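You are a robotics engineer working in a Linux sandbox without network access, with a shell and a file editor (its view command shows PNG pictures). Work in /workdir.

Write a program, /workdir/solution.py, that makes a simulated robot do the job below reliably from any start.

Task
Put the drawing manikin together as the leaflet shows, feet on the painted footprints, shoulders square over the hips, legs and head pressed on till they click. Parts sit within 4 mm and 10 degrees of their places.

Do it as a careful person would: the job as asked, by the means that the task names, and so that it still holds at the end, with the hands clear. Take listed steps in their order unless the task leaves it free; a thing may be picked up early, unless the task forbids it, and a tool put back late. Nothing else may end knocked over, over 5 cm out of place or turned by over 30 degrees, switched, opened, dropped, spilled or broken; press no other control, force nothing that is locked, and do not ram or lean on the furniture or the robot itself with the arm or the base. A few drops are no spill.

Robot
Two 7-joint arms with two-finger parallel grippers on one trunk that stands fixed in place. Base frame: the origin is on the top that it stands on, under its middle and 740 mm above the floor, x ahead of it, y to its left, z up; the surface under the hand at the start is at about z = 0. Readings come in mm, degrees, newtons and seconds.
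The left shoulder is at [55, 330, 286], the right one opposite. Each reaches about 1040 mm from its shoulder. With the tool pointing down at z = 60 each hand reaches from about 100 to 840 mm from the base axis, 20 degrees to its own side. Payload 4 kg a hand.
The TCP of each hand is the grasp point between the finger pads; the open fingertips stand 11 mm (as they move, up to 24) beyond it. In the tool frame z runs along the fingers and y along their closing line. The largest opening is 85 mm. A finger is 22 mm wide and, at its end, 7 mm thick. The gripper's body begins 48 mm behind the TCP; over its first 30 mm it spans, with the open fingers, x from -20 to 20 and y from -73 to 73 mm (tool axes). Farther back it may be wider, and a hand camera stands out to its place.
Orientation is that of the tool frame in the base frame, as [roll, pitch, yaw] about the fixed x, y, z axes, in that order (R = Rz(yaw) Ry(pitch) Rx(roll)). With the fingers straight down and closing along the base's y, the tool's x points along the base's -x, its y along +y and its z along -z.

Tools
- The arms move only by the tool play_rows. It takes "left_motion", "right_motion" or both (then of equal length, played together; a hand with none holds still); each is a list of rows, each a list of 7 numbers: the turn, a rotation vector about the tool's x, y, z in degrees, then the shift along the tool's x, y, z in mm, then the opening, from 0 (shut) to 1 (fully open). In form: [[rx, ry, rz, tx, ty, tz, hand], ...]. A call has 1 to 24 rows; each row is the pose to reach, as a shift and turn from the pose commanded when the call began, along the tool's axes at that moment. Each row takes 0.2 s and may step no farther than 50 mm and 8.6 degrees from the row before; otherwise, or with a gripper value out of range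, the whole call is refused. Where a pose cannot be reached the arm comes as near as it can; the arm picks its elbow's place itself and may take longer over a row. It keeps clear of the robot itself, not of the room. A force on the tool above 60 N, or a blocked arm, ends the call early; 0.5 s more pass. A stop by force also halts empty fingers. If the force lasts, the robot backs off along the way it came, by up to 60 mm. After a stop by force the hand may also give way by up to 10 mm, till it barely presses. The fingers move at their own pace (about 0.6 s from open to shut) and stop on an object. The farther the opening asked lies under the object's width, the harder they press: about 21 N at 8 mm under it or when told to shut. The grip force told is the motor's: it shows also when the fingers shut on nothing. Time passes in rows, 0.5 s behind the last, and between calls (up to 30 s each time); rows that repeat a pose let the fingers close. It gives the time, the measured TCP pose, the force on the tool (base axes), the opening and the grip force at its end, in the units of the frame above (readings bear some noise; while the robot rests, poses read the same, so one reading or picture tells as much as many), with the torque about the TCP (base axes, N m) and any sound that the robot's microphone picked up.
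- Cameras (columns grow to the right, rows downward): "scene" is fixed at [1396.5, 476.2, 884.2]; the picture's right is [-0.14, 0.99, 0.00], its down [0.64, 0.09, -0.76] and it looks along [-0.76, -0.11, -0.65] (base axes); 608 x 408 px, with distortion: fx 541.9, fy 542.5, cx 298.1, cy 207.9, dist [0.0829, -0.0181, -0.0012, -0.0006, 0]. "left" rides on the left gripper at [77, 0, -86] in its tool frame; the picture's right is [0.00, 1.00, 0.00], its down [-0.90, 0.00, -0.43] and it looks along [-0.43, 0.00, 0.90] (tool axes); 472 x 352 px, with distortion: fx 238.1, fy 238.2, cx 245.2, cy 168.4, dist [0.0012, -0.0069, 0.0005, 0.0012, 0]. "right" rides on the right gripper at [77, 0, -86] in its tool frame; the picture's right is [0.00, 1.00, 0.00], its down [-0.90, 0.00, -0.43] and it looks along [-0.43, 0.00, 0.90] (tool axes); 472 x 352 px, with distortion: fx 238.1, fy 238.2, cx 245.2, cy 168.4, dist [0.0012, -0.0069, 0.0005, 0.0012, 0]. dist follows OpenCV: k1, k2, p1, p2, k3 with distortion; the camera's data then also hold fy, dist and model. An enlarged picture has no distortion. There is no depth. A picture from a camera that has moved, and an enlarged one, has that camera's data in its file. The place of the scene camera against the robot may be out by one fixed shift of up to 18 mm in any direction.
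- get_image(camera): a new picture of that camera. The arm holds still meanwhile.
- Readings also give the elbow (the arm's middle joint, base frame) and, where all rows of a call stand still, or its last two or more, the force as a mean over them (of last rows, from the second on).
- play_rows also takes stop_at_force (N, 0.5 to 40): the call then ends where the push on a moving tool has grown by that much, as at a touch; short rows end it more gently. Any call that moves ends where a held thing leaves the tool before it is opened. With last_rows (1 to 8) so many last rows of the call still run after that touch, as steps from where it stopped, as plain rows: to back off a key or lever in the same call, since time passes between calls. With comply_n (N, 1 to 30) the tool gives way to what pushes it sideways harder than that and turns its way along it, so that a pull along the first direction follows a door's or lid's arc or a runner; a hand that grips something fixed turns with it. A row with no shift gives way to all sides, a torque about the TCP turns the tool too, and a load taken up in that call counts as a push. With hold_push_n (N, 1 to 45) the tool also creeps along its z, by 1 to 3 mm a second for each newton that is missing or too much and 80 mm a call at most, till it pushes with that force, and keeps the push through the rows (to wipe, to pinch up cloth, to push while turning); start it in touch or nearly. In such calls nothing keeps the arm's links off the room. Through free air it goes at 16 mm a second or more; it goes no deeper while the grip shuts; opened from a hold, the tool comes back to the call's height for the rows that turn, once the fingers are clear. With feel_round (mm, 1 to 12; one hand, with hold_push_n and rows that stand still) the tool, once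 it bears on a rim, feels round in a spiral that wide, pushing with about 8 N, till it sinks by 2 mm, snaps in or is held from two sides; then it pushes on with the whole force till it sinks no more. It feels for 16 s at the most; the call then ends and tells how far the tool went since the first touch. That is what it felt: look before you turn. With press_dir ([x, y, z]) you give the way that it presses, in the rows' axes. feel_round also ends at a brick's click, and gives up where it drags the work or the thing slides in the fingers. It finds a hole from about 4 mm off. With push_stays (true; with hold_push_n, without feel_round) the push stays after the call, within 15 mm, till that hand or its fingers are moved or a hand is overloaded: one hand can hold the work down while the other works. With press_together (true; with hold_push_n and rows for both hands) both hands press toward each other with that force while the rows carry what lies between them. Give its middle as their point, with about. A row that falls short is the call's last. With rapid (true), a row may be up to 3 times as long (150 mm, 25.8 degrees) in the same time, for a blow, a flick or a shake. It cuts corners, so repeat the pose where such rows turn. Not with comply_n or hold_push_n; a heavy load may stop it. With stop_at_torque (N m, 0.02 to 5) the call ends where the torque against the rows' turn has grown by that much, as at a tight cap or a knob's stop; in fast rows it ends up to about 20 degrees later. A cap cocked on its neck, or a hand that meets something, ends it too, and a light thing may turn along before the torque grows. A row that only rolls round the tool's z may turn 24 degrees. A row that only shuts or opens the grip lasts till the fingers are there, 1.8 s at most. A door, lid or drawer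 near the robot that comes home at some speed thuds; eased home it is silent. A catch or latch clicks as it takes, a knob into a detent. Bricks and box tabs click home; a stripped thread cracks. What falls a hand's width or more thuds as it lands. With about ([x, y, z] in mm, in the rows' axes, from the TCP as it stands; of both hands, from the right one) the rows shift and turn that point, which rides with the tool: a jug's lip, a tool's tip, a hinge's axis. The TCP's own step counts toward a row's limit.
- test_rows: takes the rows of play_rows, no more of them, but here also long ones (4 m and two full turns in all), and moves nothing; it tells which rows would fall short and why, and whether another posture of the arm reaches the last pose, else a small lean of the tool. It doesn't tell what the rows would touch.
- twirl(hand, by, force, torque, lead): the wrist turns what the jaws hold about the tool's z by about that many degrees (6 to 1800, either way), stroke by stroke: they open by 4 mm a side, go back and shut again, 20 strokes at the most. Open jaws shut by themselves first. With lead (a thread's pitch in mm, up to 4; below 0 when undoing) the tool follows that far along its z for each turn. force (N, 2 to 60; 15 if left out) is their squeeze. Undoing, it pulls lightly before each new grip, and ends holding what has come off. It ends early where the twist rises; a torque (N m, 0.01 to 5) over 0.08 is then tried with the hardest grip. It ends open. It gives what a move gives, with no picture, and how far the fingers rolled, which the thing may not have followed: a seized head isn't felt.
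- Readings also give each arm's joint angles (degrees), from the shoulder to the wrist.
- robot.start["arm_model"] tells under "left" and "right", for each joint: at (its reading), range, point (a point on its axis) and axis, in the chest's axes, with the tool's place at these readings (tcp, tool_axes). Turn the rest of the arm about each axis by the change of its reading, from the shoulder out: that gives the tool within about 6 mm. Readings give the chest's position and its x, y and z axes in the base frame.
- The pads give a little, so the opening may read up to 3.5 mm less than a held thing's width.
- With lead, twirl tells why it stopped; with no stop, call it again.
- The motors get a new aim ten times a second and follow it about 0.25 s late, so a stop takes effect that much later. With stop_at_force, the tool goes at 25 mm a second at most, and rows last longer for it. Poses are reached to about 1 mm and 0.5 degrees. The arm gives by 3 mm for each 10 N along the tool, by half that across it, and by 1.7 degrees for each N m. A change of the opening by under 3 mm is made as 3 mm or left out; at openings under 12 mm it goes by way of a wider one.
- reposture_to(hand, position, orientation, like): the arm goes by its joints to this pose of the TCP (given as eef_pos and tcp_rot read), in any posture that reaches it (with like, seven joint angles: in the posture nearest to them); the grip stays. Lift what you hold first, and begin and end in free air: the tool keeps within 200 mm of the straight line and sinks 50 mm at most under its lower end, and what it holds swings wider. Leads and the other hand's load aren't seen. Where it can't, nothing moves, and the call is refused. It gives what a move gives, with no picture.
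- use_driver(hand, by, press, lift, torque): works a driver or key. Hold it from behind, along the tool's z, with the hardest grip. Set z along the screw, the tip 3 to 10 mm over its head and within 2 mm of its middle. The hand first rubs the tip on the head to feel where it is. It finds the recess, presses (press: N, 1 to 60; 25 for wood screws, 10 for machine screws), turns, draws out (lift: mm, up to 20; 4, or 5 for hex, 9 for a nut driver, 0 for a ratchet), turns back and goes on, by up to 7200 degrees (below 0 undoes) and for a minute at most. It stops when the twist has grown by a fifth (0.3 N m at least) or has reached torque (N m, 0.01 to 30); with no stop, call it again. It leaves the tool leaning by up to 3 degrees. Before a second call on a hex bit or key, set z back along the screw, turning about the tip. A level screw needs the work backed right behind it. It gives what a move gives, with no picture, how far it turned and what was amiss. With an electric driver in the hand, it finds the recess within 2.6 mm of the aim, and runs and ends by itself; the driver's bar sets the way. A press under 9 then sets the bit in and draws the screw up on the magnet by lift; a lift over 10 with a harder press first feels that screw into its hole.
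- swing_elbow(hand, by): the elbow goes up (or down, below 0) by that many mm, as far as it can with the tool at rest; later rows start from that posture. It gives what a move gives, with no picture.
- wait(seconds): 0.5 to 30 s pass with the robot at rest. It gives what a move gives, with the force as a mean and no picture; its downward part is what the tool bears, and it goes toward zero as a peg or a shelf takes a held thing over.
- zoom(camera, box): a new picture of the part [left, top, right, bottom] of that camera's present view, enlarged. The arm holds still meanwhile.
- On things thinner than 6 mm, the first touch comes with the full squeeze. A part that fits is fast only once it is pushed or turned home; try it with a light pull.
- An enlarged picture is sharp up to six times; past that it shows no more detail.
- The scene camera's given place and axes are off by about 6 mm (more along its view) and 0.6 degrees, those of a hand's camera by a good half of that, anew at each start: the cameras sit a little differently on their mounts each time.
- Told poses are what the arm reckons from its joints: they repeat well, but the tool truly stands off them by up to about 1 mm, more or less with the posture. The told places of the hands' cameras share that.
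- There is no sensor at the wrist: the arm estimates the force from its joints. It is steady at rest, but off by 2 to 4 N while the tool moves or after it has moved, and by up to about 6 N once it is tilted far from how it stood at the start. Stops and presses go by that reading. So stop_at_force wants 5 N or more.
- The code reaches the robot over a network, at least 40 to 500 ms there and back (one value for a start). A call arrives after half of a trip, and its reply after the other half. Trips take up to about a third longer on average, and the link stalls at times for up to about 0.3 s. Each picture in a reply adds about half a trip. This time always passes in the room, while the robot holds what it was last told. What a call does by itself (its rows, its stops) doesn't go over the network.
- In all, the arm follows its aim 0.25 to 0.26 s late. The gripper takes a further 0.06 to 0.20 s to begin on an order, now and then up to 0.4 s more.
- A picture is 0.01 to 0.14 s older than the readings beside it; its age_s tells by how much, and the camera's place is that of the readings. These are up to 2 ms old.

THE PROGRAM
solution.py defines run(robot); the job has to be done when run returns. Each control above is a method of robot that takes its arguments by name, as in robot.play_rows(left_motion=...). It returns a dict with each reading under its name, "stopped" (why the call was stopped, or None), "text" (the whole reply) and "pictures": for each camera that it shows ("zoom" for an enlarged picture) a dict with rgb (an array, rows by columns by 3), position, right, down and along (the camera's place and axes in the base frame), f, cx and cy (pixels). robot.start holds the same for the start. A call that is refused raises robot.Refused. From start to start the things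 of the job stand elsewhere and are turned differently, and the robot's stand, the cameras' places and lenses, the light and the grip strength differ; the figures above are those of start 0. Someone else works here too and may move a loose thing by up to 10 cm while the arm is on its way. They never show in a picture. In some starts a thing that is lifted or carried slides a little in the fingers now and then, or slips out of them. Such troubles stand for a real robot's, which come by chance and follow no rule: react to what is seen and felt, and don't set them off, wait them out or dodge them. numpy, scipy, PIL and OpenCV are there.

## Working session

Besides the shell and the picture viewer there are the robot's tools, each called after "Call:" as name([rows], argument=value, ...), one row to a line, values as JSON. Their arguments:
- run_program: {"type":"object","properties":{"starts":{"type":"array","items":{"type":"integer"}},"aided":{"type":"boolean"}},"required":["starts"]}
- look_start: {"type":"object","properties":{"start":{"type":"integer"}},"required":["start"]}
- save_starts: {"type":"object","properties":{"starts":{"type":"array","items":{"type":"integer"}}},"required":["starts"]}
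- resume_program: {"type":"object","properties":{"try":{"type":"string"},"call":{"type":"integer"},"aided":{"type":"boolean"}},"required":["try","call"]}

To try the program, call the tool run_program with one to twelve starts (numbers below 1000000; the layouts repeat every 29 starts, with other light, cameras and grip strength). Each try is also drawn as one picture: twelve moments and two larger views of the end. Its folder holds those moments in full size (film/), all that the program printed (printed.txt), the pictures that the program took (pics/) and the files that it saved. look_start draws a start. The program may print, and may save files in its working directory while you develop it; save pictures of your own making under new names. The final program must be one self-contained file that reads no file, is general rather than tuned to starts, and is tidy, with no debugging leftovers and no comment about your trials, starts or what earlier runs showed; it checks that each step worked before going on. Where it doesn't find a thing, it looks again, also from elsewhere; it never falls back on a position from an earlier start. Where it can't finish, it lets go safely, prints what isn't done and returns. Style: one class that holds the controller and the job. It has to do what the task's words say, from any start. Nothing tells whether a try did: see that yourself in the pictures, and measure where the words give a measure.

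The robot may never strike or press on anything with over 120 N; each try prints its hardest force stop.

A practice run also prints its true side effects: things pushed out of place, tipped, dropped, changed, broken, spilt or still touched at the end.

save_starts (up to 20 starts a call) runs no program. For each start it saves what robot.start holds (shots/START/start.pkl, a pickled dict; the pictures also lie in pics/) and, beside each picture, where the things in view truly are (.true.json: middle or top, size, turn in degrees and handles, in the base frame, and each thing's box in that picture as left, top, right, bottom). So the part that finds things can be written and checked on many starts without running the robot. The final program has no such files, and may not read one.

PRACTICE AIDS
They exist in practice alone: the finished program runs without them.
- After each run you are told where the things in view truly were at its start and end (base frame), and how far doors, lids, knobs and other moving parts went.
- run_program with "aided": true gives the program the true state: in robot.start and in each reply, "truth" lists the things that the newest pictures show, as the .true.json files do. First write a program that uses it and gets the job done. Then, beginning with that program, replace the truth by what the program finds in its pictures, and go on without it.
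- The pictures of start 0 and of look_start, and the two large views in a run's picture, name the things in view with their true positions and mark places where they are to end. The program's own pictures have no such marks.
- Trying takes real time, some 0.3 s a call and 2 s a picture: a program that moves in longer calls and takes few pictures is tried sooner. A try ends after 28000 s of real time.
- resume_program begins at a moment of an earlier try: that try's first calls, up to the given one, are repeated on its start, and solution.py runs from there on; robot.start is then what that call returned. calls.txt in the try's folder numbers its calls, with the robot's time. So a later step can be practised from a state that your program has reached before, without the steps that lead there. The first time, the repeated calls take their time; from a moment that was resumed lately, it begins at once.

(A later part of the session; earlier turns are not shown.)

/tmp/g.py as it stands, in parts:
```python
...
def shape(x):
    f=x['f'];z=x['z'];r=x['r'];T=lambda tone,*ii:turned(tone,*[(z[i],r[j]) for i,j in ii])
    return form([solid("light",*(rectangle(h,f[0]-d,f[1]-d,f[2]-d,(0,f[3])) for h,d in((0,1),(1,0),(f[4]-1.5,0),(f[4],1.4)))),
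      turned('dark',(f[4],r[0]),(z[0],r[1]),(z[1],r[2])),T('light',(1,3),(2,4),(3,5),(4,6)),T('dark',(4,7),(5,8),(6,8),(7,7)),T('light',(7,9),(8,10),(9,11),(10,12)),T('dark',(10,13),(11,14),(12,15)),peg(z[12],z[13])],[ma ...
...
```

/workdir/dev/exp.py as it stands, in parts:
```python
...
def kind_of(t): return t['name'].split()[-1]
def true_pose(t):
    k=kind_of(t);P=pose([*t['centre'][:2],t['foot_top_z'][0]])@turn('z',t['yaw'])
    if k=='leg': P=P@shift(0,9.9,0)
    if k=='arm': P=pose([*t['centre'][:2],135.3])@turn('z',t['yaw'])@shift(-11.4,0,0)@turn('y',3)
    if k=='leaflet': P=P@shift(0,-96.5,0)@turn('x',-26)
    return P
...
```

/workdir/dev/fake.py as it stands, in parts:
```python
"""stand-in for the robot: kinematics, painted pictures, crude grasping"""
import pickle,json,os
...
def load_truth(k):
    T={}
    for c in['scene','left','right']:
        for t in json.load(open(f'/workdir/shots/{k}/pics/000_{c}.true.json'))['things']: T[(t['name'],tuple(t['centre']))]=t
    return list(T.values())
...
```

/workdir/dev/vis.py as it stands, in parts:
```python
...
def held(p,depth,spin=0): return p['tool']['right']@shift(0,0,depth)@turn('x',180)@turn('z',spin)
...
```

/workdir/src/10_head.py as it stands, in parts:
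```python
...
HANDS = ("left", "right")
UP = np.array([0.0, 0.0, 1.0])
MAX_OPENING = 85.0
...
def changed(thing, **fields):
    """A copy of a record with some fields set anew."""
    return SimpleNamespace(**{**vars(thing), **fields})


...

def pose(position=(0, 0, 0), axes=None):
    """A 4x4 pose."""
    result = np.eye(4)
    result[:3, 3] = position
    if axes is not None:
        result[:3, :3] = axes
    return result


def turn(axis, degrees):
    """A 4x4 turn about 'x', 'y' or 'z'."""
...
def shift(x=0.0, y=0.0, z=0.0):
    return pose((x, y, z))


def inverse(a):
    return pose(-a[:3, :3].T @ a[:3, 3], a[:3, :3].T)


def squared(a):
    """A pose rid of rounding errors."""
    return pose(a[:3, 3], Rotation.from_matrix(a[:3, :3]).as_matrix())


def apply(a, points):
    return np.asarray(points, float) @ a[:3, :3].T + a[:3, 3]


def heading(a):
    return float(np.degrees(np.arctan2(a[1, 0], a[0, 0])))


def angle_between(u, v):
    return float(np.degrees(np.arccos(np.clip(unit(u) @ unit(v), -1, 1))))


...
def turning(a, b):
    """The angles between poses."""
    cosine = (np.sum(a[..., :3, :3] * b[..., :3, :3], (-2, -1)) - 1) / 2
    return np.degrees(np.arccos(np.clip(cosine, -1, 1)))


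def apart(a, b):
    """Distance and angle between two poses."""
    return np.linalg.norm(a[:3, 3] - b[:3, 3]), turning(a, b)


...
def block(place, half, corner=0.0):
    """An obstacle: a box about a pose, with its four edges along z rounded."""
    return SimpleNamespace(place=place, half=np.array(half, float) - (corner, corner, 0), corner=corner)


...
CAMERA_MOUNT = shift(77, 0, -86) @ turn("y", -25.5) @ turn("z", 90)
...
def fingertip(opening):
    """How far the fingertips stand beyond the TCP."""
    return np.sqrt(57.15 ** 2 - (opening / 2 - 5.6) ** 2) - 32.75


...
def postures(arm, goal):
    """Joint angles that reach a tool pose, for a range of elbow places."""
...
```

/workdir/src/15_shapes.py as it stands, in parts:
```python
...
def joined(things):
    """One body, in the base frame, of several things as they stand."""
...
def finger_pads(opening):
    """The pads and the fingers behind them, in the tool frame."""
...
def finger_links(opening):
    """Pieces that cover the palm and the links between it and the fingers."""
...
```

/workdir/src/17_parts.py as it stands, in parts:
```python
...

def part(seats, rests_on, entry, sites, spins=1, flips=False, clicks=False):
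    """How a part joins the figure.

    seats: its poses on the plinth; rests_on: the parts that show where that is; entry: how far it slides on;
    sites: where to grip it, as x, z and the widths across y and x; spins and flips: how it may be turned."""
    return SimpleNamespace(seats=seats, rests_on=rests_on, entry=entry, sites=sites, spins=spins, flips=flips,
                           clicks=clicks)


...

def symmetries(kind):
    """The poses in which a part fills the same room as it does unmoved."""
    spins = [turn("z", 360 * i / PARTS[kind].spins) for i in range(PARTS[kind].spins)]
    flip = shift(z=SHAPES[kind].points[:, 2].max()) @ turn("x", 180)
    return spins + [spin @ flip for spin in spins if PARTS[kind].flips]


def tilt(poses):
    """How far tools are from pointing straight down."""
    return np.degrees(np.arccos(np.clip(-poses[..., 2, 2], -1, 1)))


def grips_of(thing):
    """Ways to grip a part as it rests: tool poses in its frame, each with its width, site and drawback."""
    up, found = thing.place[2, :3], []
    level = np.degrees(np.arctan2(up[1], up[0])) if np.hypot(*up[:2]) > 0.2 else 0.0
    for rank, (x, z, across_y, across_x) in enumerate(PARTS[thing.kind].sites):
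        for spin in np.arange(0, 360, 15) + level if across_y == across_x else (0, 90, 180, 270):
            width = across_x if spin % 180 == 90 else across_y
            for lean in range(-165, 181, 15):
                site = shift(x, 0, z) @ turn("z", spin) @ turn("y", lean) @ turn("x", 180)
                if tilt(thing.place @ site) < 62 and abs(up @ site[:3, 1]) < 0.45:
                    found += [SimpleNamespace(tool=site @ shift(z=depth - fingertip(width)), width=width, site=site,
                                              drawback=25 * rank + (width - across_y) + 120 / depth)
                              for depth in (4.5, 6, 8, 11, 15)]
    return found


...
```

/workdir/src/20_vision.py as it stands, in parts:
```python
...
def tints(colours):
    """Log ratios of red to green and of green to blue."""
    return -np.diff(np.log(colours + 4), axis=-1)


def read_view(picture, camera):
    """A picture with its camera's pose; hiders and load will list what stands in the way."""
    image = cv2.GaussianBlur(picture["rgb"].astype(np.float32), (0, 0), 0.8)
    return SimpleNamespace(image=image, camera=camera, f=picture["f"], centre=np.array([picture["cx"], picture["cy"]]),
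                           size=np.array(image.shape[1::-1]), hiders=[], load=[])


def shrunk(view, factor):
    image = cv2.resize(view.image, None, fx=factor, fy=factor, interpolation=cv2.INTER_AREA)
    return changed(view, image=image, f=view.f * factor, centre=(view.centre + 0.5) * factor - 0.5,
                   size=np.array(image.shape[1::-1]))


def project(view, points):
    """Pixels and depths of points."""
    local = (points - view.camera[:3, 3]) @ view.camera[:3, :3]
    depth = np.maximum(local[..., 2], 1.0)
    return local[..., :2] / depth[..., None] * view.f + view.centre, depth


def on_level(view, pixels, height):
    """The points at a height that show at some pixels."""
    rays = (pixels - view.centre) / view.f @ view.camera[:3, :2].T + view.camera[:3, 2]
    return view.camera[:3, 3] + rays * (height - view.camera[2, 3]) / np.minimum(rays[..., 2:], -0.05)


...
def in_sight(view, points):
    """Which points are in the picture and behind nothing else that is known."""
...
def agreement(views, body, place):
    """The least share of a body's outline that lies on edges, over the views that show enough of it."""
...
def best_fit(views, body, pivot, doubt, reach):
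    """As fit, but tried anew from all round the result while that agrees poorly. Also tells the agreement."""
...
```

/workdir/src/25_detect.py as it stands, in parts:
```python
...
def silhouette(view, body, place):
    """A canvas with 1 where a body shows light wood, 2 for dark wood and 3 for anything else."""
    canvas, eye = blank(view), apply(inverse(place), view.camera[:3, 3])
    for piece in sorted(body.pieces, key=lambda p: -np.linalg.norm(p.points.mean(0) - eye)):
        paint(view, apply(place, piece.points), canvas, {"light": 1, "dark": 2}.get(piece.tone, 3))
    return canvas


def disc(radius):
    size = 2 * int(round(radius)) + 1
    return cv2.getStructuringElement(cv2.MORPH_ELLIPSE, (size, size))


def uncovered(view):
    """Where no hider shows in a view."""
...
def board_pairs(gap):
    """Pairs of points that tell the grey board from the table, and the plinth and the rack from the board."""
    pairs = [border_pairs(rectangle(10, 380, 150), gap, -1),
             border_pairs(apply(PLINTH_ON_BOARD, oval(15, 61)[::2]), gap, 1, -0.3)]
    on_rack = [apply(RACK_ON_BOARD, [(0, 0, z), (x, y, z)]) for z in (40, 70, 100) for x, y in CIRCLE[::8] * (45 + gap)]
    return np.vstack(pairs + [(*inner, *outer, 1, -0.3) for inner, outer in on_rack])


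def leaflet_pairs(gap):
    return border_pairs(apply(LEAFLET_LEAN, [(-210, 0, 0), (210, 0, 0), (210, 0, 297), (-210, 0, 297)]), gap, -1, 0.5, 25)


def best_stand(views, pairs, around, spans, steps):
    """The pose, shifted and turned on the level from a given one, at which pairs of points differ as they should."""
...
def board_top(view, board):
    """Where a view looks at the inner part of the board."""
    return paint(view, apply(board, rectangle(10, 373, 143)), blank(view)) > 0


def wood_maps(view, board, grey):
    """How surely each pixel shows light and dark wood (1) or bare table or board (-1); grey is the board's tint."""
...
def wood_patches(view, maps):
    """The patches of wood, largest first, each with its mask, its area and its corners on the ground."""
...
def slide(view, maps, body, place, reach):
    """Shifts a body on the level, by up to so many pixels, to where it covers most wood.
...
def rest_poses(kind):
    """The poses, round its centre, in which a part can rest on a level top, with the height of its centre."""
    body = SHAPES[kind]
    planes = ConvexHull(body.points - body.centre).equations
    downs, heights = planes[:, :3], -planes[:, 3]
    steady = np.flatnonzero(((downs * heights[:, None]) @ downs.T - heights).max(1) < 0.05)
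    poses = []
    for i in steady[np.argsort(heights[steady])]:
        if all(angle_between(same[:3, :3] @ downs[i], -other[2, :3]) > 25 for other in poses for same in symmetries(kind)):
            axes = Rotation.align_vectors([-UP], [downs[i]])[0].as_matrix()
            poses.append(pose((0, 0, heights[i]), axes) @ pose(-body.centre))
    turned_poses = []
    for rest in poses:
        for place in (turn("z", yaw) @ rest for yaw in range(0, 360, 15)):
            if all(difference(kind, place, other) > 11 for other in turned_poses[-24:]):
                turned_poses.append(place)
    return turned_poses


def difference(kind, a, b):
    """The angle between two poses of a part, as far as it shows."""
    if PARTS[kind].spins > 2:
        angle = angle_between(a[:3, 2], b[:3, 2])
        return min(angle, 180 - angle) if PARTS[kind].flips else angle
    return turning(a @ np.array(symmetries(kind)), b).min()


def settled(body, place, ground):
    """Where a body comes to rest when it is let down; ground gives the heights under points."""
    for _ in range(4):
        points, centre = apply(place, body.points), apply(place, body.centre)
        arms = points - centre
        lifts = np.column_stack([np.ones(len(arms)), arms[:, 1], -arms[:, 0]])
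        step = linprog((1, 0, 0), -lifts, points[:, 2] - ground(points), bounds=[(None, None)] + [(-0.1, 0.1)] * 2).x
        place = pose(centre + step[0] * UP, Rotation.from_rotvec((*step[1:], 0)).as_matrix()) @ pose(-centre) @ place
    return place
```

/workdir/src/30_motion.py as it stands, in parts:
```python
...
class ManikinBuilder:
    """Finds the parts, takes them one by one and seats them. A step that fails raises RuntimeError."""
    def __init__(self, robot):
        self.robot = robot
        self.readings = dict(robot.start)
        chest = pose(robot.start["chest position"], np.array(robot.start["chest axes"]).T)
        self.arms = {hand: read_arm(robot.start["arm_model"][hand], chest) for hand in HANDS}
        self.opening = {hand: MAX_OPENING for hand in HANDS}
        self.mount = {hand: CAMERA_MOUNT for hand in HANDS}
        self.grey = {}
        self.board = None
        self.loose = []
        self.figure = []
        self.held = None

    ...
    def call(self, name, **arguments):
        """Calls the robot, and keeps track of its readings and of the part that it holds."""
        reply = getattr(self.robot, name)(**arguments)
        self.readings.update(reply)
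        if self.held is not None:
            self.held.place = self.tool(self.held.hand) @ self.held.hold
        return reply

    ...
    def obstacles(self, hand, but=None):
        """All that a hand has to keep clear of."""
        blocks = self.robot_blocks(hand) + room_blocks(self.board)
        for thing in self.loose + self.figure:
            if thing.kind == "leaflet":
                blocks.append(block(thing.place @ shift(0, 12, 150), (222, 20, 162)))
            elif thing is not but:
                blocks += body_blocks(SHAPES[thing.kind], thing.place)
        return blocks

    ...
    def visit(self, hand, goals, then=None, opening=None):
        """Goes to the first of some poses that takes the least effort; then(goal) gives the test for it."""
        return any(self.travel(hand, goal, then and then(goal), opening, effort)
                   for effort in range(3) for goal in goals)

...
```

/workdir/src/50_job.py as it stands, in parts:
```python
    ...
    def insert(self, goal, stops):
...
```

```bash
cd /workdir; python3 - <<'E'
s=open('src/25_detect.py').read()
s=s.replace('''    steady = np.flatnonzero(((downs * heights[:, None]) @ downs.T - heights).max(1) < 0.05)
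''','''    balanced = ((downs * heights[:, None]) @ downs.T - heights).max(1) < 0.05
    steady = np.flatnonzero(balanced & (downs[:, 2] < 0.9) & (heights < 72))
''').replace('''    for _ in range(4):
        points, centre''','''    for _ in range(6):
        points, centre''')
open('src/25_detect.py','w').write(s)

s=open('src/17_parts.py').read()
a=s.index('def part(');b=s.index('def symmetries')
s=s[:a]+'''def part(seats, rests_on, entry, sites, spins=1, flips=False, clicks=False, drops=(0,)):
    """How a part joins the figure.

    seats: its poses on the plinth; rests_on: the parts that show where that is; entry: how far it slides on;
    sites: where to grip it, as x, z and the widths across y and x; spins and flips: how it may be turned;
    drops: how far above its seat it may be left to slide down its peg."""
    return SimpleNamespace(seats=seats, rests_on=rests_on, entry=entry, sites=sites, spins=spins, flips=flips,
                           clicks=clicks, drops=drops)


PARTS = {
    "leg": part([shift(x, 0, 20) for x in (-14, 14)], ["plinth"], 12, [(0, 110, 22.7, 22.7), (0, 48, 17.5, 17.5)],
                clicks=True),
    "hips": part([shift(z=148.3)], ["leg"], 10.7, [(0, 10, 32, 53.6)], spins=2),
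    "ball": part([shift(z=178.4)], ["hips"], 32, [(0, 10, 27.5, 27.5)], spins=12, flips=True, drops=(0, 6)),
    "chest": part([shift(z=198.4)], ["hips", "ball"], 12, [(0, 40, 33.8, 56.6)], spins=2),
    "arm": part([turn("z", a) @ shift(19.1, 0, 249.4) for a in (0, 180)], ["chest"], 10,
                [(20.5, -4, 18.8, 18.8), (20.5, -26, 16, 16), (20.5, -62, 13, 13)]),
    "neck": part([shift(z=249.4)], ["chest"], 22.3, [(0, 6, 15, 15)], spins=12, flips=True, drops=(0, 4, 8)),
    "head": part([shift(z=261.4)], ["chest", "neck"], 10.3, [(0, 19, 27, 27)], spins=12, clicks=True),
}
ORDER = [kind for kind in PARTS for _ in PARTS[kind].seats]
RACK_SLOTS = [RACK_ON_BOARD @ turn("z", a) @ shift(19.1, 0, 125.3) @ turn("y", 3) for a in (0, 180)]


'''+s[b:]
s=s.replace('def symmetries','@cache\ndef symmetries')
s=s.replace('''                if tilt(thing.place @ site) < 62 and abs(up @ site[:3, 1]) < 0.45:
                    found += [SimpleNamespace(tool=site @ shift(z=depth - fingertip(width)), width=width, site=site,
                                              drawback=25 * rank + (width - across_y) + 120 / depth)
                              for depth in (4.5, 6, 8, 11, 15)]''','''                if tilt(thing.place @ site) < 62 and abs(up @ site[:3, 1]) < 0.45:
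                    found += [SimpleNamespace(tool=site @ shift(off, 0, depth - fingertip(width)), width=width, site=site,
                                              drawback=25 * rank + (width - across_y) + 120 / depth + 8 * abs(off))
                              for depth in (4.5, 6, 8, 11, 15) for off in offsets]''')
s=s.replace('''    for rank, (x, z, across_y''','''    offsets = (0,) if is_upright(thing.kind, thing.place) else (0, -4, 4)
    for rank, (x, z, across_y''')
s=s.replace('''def grips_of''','''def is_upright(kind, place):
    """Whether a part stands as it does in the figure."""
    return place[2, 2] > 0.98 or (PARTS[kind].flips and place[2, 2] < -0.98)


def grips_of''')
open('src/17_parts.py','w').write(s)
E
cat > src/40_look.py <<'E'

    # ------------------------------------------------------------ looking

    def look(self, hand, points=None, margin=0.0):
        """A view from a hand's camera, enlarged to some points with so many mm round them."""
        whole = self.robot.start["pictures"][hand]
        size = np.array(whole["rgb"].shape[1::-1], float)
        low, high = np.zeros(2), size
        if points is not None:
            local = apply(inverse(self.tool(hand) @ self.mount[hand]), np.reshape(points, (-1, 3)))
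            scale = whole["f"] / np.maximum(local[:, 2:], 30)
            pixels = local[:, :2] * scale + (whole["cx"], whole["cy"])
            low = np.clip((pixels - margin * scale).min(0), 0, size - 30)
            high = np.clip((pixels + margin * scale).max(0), low + 30, size)
        picture = self.call("zoom", camera=hand, box=[*low.tolist(), *high.tolist()])["pictures"]["zoom"]
        view = read_view(picture, self.tool(hand) @ self.mount[hand])
        view.hiders = [(shape(self.width(h)), self.tool(h), 1.5) for h in HANDS for shape in (finger_pads, finger_links)]
        view.load = [] if self.held is None else [(SHAPES[self.held.kind], self.held.place, 1.5)]
        return view

    def look_at(self, hand, things, margin):
        return self.look(hand, joined(things).points, margin)

    def amid(self, views, things):
        """The views, with all that is known to be there hiding these things."""
        others = [(SHAPES[t.kind], t.place, 6.0 if t.kind == "leaflet" else 1.5) for t in self.loose + self.figure
                  if t.kind != "stud" and not any(t is s for s in things)]
        carried = any(t is self.held for t in things)
        return [changed(view, hiders=view.hiders + others + ([] if carried else view.load)) for view in views]

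    def measure(self, views, things, pivot, doubt, reach=4.0):
        """The motion that brings things from where they are thought to be to where the views show them.

        Also tells the share of their outline that agrees with the views then."""
        return best_fit(self.amid(views, things), joined(things), pivot, doubt, reach)

    def calibrate(self, hand):
        """Finds where the hand's camera sits, from the finger pads that it sees."""
        width, tool = self.width(hand), self.tool(hand)
        views = [self.look(hand, apply(tool, (0, side * (width / 2 + 5), fingertip(width) - 15)), 30) for side in (-1, 1)]
        views = [changed(view, camera=CAMERA_MOUNT, hiders=[(finger_links(width), np.eye(4), 1.0)]) for view in views]
        pads = finger_pads(width)
        for start in [shift(x, y) for x in (-4, 0, 4) for y in (-4, 0, 4)]:
            place = fit(views, pads, CAMERA_MOUNT, (4, 4, 4, 0.01, 0.01, 0.01), 5, start)
            share = np.mean([agreement([view], pads, place) for view in views])
            if share > self.mount_share[hand]:
                self.mount[hand], self.mount_share[hand] = inverse(place) @ CAMERA_MOUNT, share

    def face(self, hand, target, distance):
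        """Brings a hand's camera to where it sees a point from above. Tells whether it got there."""
        aim = apply(CAMERA_MOUNT, (0, -0.1 * distance, distance))
        goals = [pose(target) @ turn("z", yaw) @ turn("y", 180 + lean) @ pose(-aim)
                 for yaw in range(0, 360, 30) for lean in (0, -18, 18)]
        goals = [goal for goal in goals if len(postures(self.arms[hand], goal))]
        goals.sort(key=lambda goal: np.dot(apart(self.tool(hand), goal), (1, 3)) + 3 * tilt(goal))
        return self.visit(hand, goals[:10], opening=MAX_OPENING)

    # ------------------------------------------------------------ finding the parts

    def ground(self, points):
        """The height of table, board or plinth under some points."""
        on_board = (np.abs(apply(inverse(self.board), points)[..., :2]) < (380, 150)).all(-1)
        on_plinth = np.linalg.norm((points - self.figure[0].place[:3, 3])[..., :2], axis=-1) < 60
        return np.where(on_plinth, 30.0, 10.0 * on_board)

    def wood_in(self, hand, view):
        """The maps of the wood in a view that no known thing accounts for."""
        return wood_maps(self.amid([view], [])[0], self.board, self.grey[hand])

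    def refine(self, view, small, maps, area, kind, place):
        """A part fitted to a view from a rough pose, with the merit of that fit."""
        body = SHAPES[kind]
        hanging = kind == "arm" and place[2, 2] > 0.9
        lean = 0.2 if kind == "stud" or (abs(place[2, 2]) > 0.999 and not hanging) else 2 if hanging else 5
        thing, pivot = SimpleNamespace(kind=kind, place=place), pose(apply(place, body.centre))
        moved, share = self.measure([view], [thing], pivot, (2.3, 2.3, 0.8, lean, lean, 2 if hanging else 5))
        thing.place = moved @ place
        _, covered, size = slide(small, maps, body, thing.place, 0)
        seen = ((silhouette(small, body, thing.place) % 3 > 0) & maps.any(2)).sum()
        thing.merit = min(covered / area, 1) + share
        thing.sound = share > 0.4 and covered > 0.5 * seen and seen > 0.3 * size
        return thing

    def rough_poses(self, small, maps, patch, kinds):
        """The kinds and poses of parts whose outlines cover a patch of wood best."""
        found, reach = [], int(np.sqrt(patch.mask.sum())) + 8
        for kind in kinds:
            for rest in rest_poses(kind):
                height = apply(rest, SHAPES[kind].centre)[2]
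                level = self.ground(on_level(small, patch.pixel, height + 10))
                place = pose(on_level(small, patch.pixel, height + level) - height * UP) @ rest
                place, covered, _ = slide(small, maps, SHAPES[kind], place, reach)
                found.append((covered, kind, place))
        found.sort(key=lambda entry: -entry[0])
        best = []
        for covered, kind, place in found[:150]:
            if len(best) < 7 and covered > 0.6 * found[0][0] and all(
                    kind != other or difference(kind, place, pose_) > 32 for other, pose_ in best):
                best.append((kind, place))
        for kind, place in best:
            body = SHAPES[kind]
            for step in (5, 2):
                pivot = pose(apply(place, body.centre))
                turns = [pivot @ turn("z", yaw) @ inverse(pivot) @ place for yaw in (0, -step, step)]
                place = max((slide(small, maps, body, each, 6) for each in turns), key=lambda slid: slid[1])[0]
            points = apply(place, body.points)
            yield kind, shift(z=self.ground(apply(place, body.centre)) - points[:, 2].min()) @ place
            if np.ptp(self.ground(points)) > 0:
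                yield kind, settled(body, place, self.ground)

    def identify(self, hand, view, spot, presumed):
        """The part that a view shows at a spot, or None; presumed are things that may well be there."""
        pixel, depth = project(view, spot)
        small = shrunk(view, min(1.2 * depth / view.f, 1.0))
        maps = self.wood_in(hand, small)
        patches = wood_patches(small, maps)
        if not patches:
            return None
        patch = min(patches, key=lambda p: np.hypot(*(np.argwhere(p.mask)[:, ::-1] - project(small, spot)[0]).T).min())
        maps = np.where(cv2.dilate(patch.mask.astype(np.uint8), disc(3))[..., None], maps, np.minimum(maps, 0))
        area = maps.sum(2).clip(0).sum()
        if patch.area < 90:
            presumed = presumed + [SimpleNamespace(kind="stud", place=pose(on_level(small, patch.pixel, 15) - 5 * UP))]
        found = [self.refine(view, small, maps, area, thing.kind, thing.place) for thing in presumed]
        if not any(thing.merit > 1.6 for thing in found) and patch.area > 60:
            kinds = [kind for kind in PARTS if kind in self.missing()]
            for thing in found:
                thing.merit += 0.05
            found += [self.refine(view, small, maps, area, *rough) for rough in self.rough_poses(small, maps, patch, kinds)]
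        return max((thing for thing in found if thing.sound), key=lambda thing: thing.merit, default=None)

    def missing(self):
        """The kinds of the parts that the figure still lacks, in their order."""
        left = list(ORDER)
        for thing in self.figure[1:]:
            left.remove(thing.kind)
        return left

    def scan(self, hand, target=None):
        """Brings what is known of the parts in a hand's sight up to date, or of those round one part only."""
        whole = self.look(hand)
        on_board = board_top(whole, self.board) & uncovered(self.amid([whole], [])[0]) & (whole.image.max(2) < 245)
        if on_board.sum() > 6000 or hand not in self.grey:
            self.grey[hand] = np.median(tints(whole.image[on_board]), 0) if on_board.any() else np.zeros(2)

        def wanted(point):
            return target is None or np.linalg.norm((point - target.place[:3, 3])[:2]) < 150

        for thing in [t for t in self.loose if t.kind not in ("rack", "leaflet") and wanted(t.place[:3, 3])]:
            points = apply(thing.place, SHAPES[thing.kind].points)
            if thing is target or in_sight(self.amid([whole], [thing])[0], points).mean() > 0.9:
                self.loose = [t for t in self.loose if t is not thing]
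                if thing.kind != "stud":
                    self.note(self.identify(hand, self.look(hand, points, 22), points.mean(0), [thing]), thing)
        tried = []
        while len(tried) < 20:
            patches = [p for p in wood_patches(whole, self.wood_in(hand, whole)) if wanted(p.middle)
                       and p.area > (60 if target is None else 0) and not any(mask[p.mask].mean() > 0.5 > abs(
                           p.mask.sum() / mask.sum() - 1.3) for mask in tried)]
            if not patches:
                break
            patch = patches[0]
            tried.append(patch.mask)
            slots = [SimpleNamespace(kind="arm", place=self.board @ slot) for slot in RACK_SLOTS]
            slots = [slot for slot in slots if "arm" in self.missing() and np.linalg.norm(
                project(whole, joined([slot]).points)[0] - patch.pixel, axis=1).min() < 10]
            self.note(self.identify(hand, self.look(hand, patch.corners, 25), patch.middle, slots))

    def note(self, found, known=None):
        """Adds a thing that was found to the loose ones; if it is one known before, that one's place is set right."""
        if found is None:
            return
        if known is not None and known.kind == found.kind:
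            same = min((found.place @ s for s in symmetries(known.kind)), key=lambda place: turning(place, known.place))
            if turning(same, known.place) < 20:
                found, known.place, known.merit = known, same, found.merit
        self.loose.append(found)

    # ------------------------------------------------------------ the workplace

    def place_board(self, board):
        self.board = board
        self.figure = [SimpleNamespace(kind="plinth", place=board @ PLINTH_ON_BOARD, seat=np.eye(4))]
        self.loose = [SimpleNamespace(kind="rack", place=board @ RACK_ON_BOARD)]

    def look_at_scene(self):
        height, width = self.robot.start["pictures"]["scene"]["rgb"].shape[:2]
        picture = self.call("zoom", camera="scene", box=[0, 0, width, height])["pictures"]["zoom"]
        axes = np.column_stack([picture[name] for name in ("right", "down", "along")])
        return read_view(picture, squared(pose(picture["position"], axes)))

    def find_workplace(self):
        """Finds the board, roughly from where the cameras are and then closely with the hand that is farther off."""
        scene, views = self.look_at_scene(), [self.look(hand) for hand in HANDS]
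        rough = best_stand([shrunk(view, 0.5) for view in [scene] + views], board_pairs(20), shift(440), (440, 800, 180),
                           (20, 20, 4))
        rough = best_stand([scene], board_pairs(8), rough, (40, 40, 6), (5, 5, 1))
        self.place_board(rough)
        self.near, self.far = sorted(HANDS, key=lambda hand: np.linalg.norm(self.arms[hand].shoulder - rough[:3, 3]))
        end = np.sign(apply(inverse(rough), self.arms[self.far].shoulder)[0])
        for x in (170, 260, 80):
            if not self.face(self.far, apply(rough, (end * x, 0, 10)), 400):
                continue
            self.calibrate(self.far)
            views.append(self.look(self.far))
            board = best_stand(views[2:], board_pairs(8), rough, (60, 60, 8), (5, 5, 1))
            self.place_board(board)
            things = [SimpleNamespace(kind="board", place=board)] + self.figure + self.loose
            moved, share = self.measure(views[2:], things, board, (2, 2, 0.5, 0.05, 0.05, 1), 8)
            if share > 0.4:
                self.place_board(level(moved @ board))
                break
        else:
            raise RuntimeError("the work board is not to be seen")
        scene.camera = self.board @ inverse(rough) @ scene.camera
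        leaflet = best_stand([scene] + views, leaflet_pairs(10), self.board @ shift(y=250), (400, 150, 30), (10, 10, 3))
        leaflet = best_stand([scene] + views, leaflet_pairs(5), leaflet, (12, 12, 3), (3, 3, 1))
        self.loose.append(SimpleNamespace(kind="leaflet", place=leaflet))
E
python3 - <<'E'
s=open('src/10_head.py').read()
s=s.replace('''def angle_between''','''def level(a):
    """A pose set flat on the table."""
    return shift(*a[:2, 3]) @ turn("z", heading(a))


def angle_between''')
open('src/10_head.py','w').write(s)
s=open('src/40_look.py').read()
s=s.replace("level = self.ground(","floor = self.ground(").replace("height + level)","height + floor)")
open('src/40_look.py','w').write(s)
s=open('src/30_motion.py').read()
s=s.replace('''        self.grey = {}
        self.board = None
''','''        self.mount_share = {hand: 0.35 for hand in HANDS}
        self.grey = {}
        self.near = self.far = self.board = None
''')
s=s.replace("blocks.append(block(thing.place @ shift(0, 12, 150), (222, 20, 162)))","blocks.append(block(thing.place @ LEAFLET_LEAN @ shift(0, 12, 150), (222, 20, 162)))")
open('src/30_motion.py','w').write(s)
for f in('dev/exp.py',):
    s=open(f).read();s=s.replace("P=P@shift(0,-96.5,0)@turn('x',-26)","P=P@shift(0,-96.5,0)");open(f,'w').write(s)
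E
cat > /tmp/b.py <<'E'
import sys;sys.path.insert(0,'/workdir/dev')
from fake import *
import os
def told(p): return squared(pose(p['position'],np.c_[p['right'],p['down'],p['along']]))
for k in sorted(map(int,os.listdir('/workdir/shots')))[int(sys.argv[1])::2]:
    S=pickle.load(open(f'/workdir/shots/{k}/start.pkl','rb'));T=load_truth(k);b=[t for t in T if kind_of(t)=='board'][0];B=pose([*b['centre'][:2],0])@turn('z',b['yaw'])
    p=dict(S['pictures']['scene']);K=np.array([[p['f'],0,p['cx']],[0,p['fy'],p['cy']],[0,0,1]]);K2=K.copy();K2[1,1]=p['f']
    m=cv2.initUndistortRectifyMap(K,np.array(p['dist']),None,K2,p['rgb'].shape[1::-1],cv2.CV_32FC1);p['rgb']=cv2.remap(p['rgb'],*m,cv2.INTER_LINEAR,borderMode=cv2.BORDER_REPLICATE)
    scene=read_view(p,told(p));M=ManikinBuilder(SimpleNamespace(start=S));views=[]
    for h in HANDS:
        v=read_view(S['pictures'][h],M.tool(h)@CAMERA_MOUNT);v.hiders=[(f(85),M.tool(g),1.5) for g in HANDS for f in(finger_pads,finger_links)];views.append(v)
    t0=time.time();r0=best_stand([shrunk(v,.5) for v in [scene]+views],board_pairs(20),shift(440),(440,800,180),(20,20,4));t1=time.time()
    r=best_stand([scene],board_pairs(8),r0,(40,40,6),(5,5,1));scene.camera=B@inverse(r)@scene.camera
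    l=best_stand([scene]+views,leaflet_pairs(10),B@shift(y=250),(400,150,30),(10,10,3));l=best_stand([scene]+views,leaflet_pairs(5),l,(12,12,3),(3,3,1))
    LT=[true_pose(t) for t in T if kind_of(t)=='leaflet']
    e=lambda a,b:np.r_[(inverse(b)@a)[:2,3],heading(inverse(b)@a)].round()
    print(k,e(r0,B),e(r,B),e(l,LT[0]) if LT else '',round(t1-t0,1),round(time.time()-t1,1),flush=True)
E
export OMP_NUM_THREADS=1; (timeout 500 python3 /tmp/b.py 0 > /tmp/b0 2>&1 & timeout 500 python3 /tmp/b.py 1 > /tmp/b1 2>&1; wait); sort -n /tmp/b0 /tmp/b1 | column -c 200
```

```text
bash: column: command not found
```

```bash
cd /workdir; sort -n /tmp/b0 /tmp/b1 | cut -c1-170; wc -l src/*.py dev/*.py; cat /tmp/b.py
```

```text
0 [-12.   2.  -1.] [-12.  -3.   0.] [ 6. -8. -0.] 14.9 1.3
1 [-2.  2.  1.] [ 8. 17. -1.] [-3.  6.  2.] 13.8 1.8
2 [-12.   2.  -1.] [-7. -3.  2.] [ 4.  1. -1.] 12.8 1.6
3 [  2. -12.  -1.] [ 12. -22.   0.] [-7.  3. -1.] 12.4 1.4
4 [-16.  16.   1.] [-6. 16.  1.] [ 6. -3.  1.] 15.8 1.5
5 [12.  2.  1.] [ 7. 12.  1.] [-6. 10. -2.] 15.9 1.8
6 [13.  3.  1.] [23.  8. -2.] [-3. -2.  0.] 18.4 1.6
7 [  2. -12.   3.] [12. -7. -0.] [-3.  4. -0.] 18.6 1.4
8 [ -1. -11.   1.] [-7. -6.  0.] [ 1. 12.  1.] 17.2 1.5
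9 [12.  2. -3.] [37.  1.  0.] [-1.  3. -1.] 16.6 1.4
10 [ -2. -12.   1.] [-17. -12.   1.] [ 1. 10.  0.] 13.9 1.3
11 [ -1. -11.   1.] [-26. -17.   0.] [8. 0. 1.] 13.9 1.4
12 [ -2. -12.   1.] [-7. -2.  1.] [ 7.  6. -1.] 16.8 1.3
13 [ 27. -11.   1.] [ 27. -11.   0.] [ 1. 21.  1.] 17.0 1.3
14 [-16.   3.  -3.] [-15.   8.   0.] [-4. -1. -1.] 14.4 1.7
15 [  2. -12.  -1.] [-3. -7.  0.] [ 3.  3. -1.] 13.7 1.4
16 [ -1. -11.   1.] [ -1. -21.   1.] [6. 5. 0.] 17.1 2.1
17 [  2. -12.  -1.] [ -3. -22.   1.] [ 4.  2. -1.] 13.9 1.4
18 [13.  3.  1.] [13. 13.  0.] [-0.  2. -0.] 17.7 2.4
19 [-16.   3.  -3.] [-11.  -2.  -1.] [-68.  39.  -9.] 15.8 1.8
20 [ -2. -12.  -3.] [-13. -36.  -1.] [-1.  4.  0.] 16.4 1.4
21 [-12.   2.  -1.] [-7.  2.  0.] [ 1.  0. -0.] 18.7 1.6
22 [16.  2. -1.] [26.  7.  1.] [-3. -1. -0.] 14.2 1.7
23 [-12.   2.  -1.] [-12.  -3.   0.] [ 4.  2. -1.] 14.6 1.9
24 [ -1. -11.   1.] [-36. -27.  -1.] [ 6. -2.  1.] 14.5 3.0
25 [13.  3.  1.] [13.  8.  0.] [ 5.  1. -0.] 18.8 2.5
26 [ -2. -12.   1.] [-7. -2.  0.] [-12.  16.   1.] 19.2 1.7
27 [ -2. -12.   1.] [-2.  3.  0.] [ 2.  2. -0.] 20.6 2.1
28 [-12.   2.  -1.] [ 8. 12. -1.] [-6.  0. -0.] 13.0 1.2
29 [  2. -12.  -1.] [ 22. -12.   0.] [-0.  4. -0.] 12.3 1.1
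30 [-2.  2.  1.] [3. 7. 0.] [ 4. -1. -0.] 12.7 1.3
31 [  2. -12.  -1.] [  2. -17.   0.] [ 1. -5. -0.] 13.2 1.3
39 [ -1. -11.   1.] [ -1. -11.   0.] [3. 0. 0.] 13.1 1.3
58 [-12.   2.  -1.] [-17.   2.   0.] [-0.  4.  2.] 13.8 1.7
59 [-16. -12.   1.] [-17.   3.  -1.] [-5. -4. -0.] 14.3 1.3
60 [ 2. 16. -1.] [12. 11.  1.] [-13.  32.  -1.] 14.1 1.6
61 [  2. -12.  -1.] [ 22. -12.   0.] [-3. 13.  3.] 17.0 1.9
62 [-2.  2.  1.] [ 3. -3.  0.] [-2. -1. -0.] 15.7 1.7
63 [-16. -26.  -3.] [-17. -41.   0.] [-1. -1.  1.] 13.7 2.1
64 [12.  2.  1.] [-3.  7.  0.] [ 1.  2. -1.] 15.5 1.8
65 [16.  2. -1.] [11.  7.  0.] [-6. 10. -0.] 14.5 2.3
66 [ -2. -12.   1.] [-12.   3.   0.] [ 7. -0.  1.] 16.9 2.5
67 [ -1. -11.   1.] [-12.  -1.   0.] [-3. -2. -0.] 15.1 1.3
68 [13.  3.  1.] [13.  8.  0.] [-2. 16.  3.] 15.3 1.3
69 [12.  2.  1.] [17. -3.  0.] [3. 9. 1.] 12.1 1.2
70 [ -1. -11.   1.] [-11. -11.   0.] [5. 3. 1.] 11.7 1.5
71 [-16.   2.   1.] [-6.  2. -1.] [ 4. -0.  3.] 12.8 1.4
72 [-16.   3.  -3.] [-10.   8.   0.] [2. 8. 0.] 12.5 1.5
73 [  2. -12.  -1.] [17. -7.  0.] [-3.  3. -0.] 12.8 1.6
74 [13.  3.  1.] [-2.  8.  0.] [ 3. 22. -6.] 14.2 1.7
75 [-12.   2.  -1.] [-2.  7. -1.] [-3.  6.  1.] 15.4 1.9
76 [ -2. -12.   1.] [-12.  -2.   0.] [  -0. -103.    1.] 17.8 2.7
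77 [ -1. -11.   1.] [ -6. -11.  -1.] [-6.  0. -0.] 17.1 1.9
1000 [13.  3.  1.] [17. 18.  0.] [ 7.  4. -0.] 15.6 1.4
500000 [12.  2.  1.] [-3.  2.  0.] [-0.  2. -0.] 14.0 1.4
   305 src/10_head.py
   168 src/15_shapes.py
    72 src/17_parts.py
   187 src/20_vision.py
   168 src/25_detect.py
   308 src/30_motion.py
   218 src/40_look.py
   204 src/50_job.py
    61 dev/base.py
    45 dev/exp.py
    78 dev/fake.py
    19 dev/kin0.py
    14 dev/rectify.py
    13 dev/show.py
   126 dev/vis.py
  1986 total
import sys;sys.path.insert(0,'/workdir/dev')
from fake import *
import os
def told(p): return squared(pose(p['position'],np.c_[p['right'],p['down'],p['along']]))
for k in sorted(map(int,os.listdir('/workdir/shots')))[int(sys.argv[1])::2]:
    S=pickle.load(open(f'/workdir/shots/{k}/start.pkl','rb'));T=load_truth(k);b=[t for t in T if kind_of(t)=='board'][0];B=pose([*b['centre'][:2],0])@turn('z',b['yaw'])
    p=dict(S['pictures']['scene']);K=np.array([[p['f'],0,p['cx']],[0,p['fy'],p['cy']],[0,0,1]]);K2=K.copy();K2[1,1]=p['f']
    m=cv2.initUndistortRectifyMap(K,np.array(p['dist']),None,K2,p['rgb'].shape[1::-1],cv2.CV_32FC1);p['rgb']=cv2.remap(p['rgb'],*m,cv2.INTER_LINEAR,borderMode=cv2.BORDER_REPLICATE)
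    scene=read_view(p,told(p));M=ManikinBuilder(SimpleNamespace(start=S));views=[]
    for h in HANDS:
        v=read_view(S['pictures'][h],M.tool(h)@CAMERA_MOUNT);v.hiders=[(f(85),M.tool(g),1.5) for g in HANDS for f in(finger_pads,finger_links)];views.append(v)
    t0=time.time();r0=best_stand([shrunk(v,.5) for v in [scene]+views],board_pairs(20),shift(440),(440,800,180),(20,20,4));t1=time.time()
    r=best_stand([scene],board_pairs(8),r0,(40,40,6),(5,5,1));scene.camera=B@inverse(r)@scene.camera
    l=best_stand([scene]+views,leaflet_pairs(10),B@shift(y=250),(400,150,30),(10,10,3));l=best_stand([scene]+views,leaflet_pairs(5),l,(12,12,3),(3,3,1))
    LT=[true_pose(t) for t in T if kind_of(t)=='leaflet']
    e=lambda a,b:np.r_[(inverse(b)@a)[:2,3],heading(inverse(b)@a)].round()
    print(k,e(r0,B),e(r,B),e(l,LT[0]) if LT else '',round(t1-t0,1),round(time.time()-t1,1),flush=True)
```

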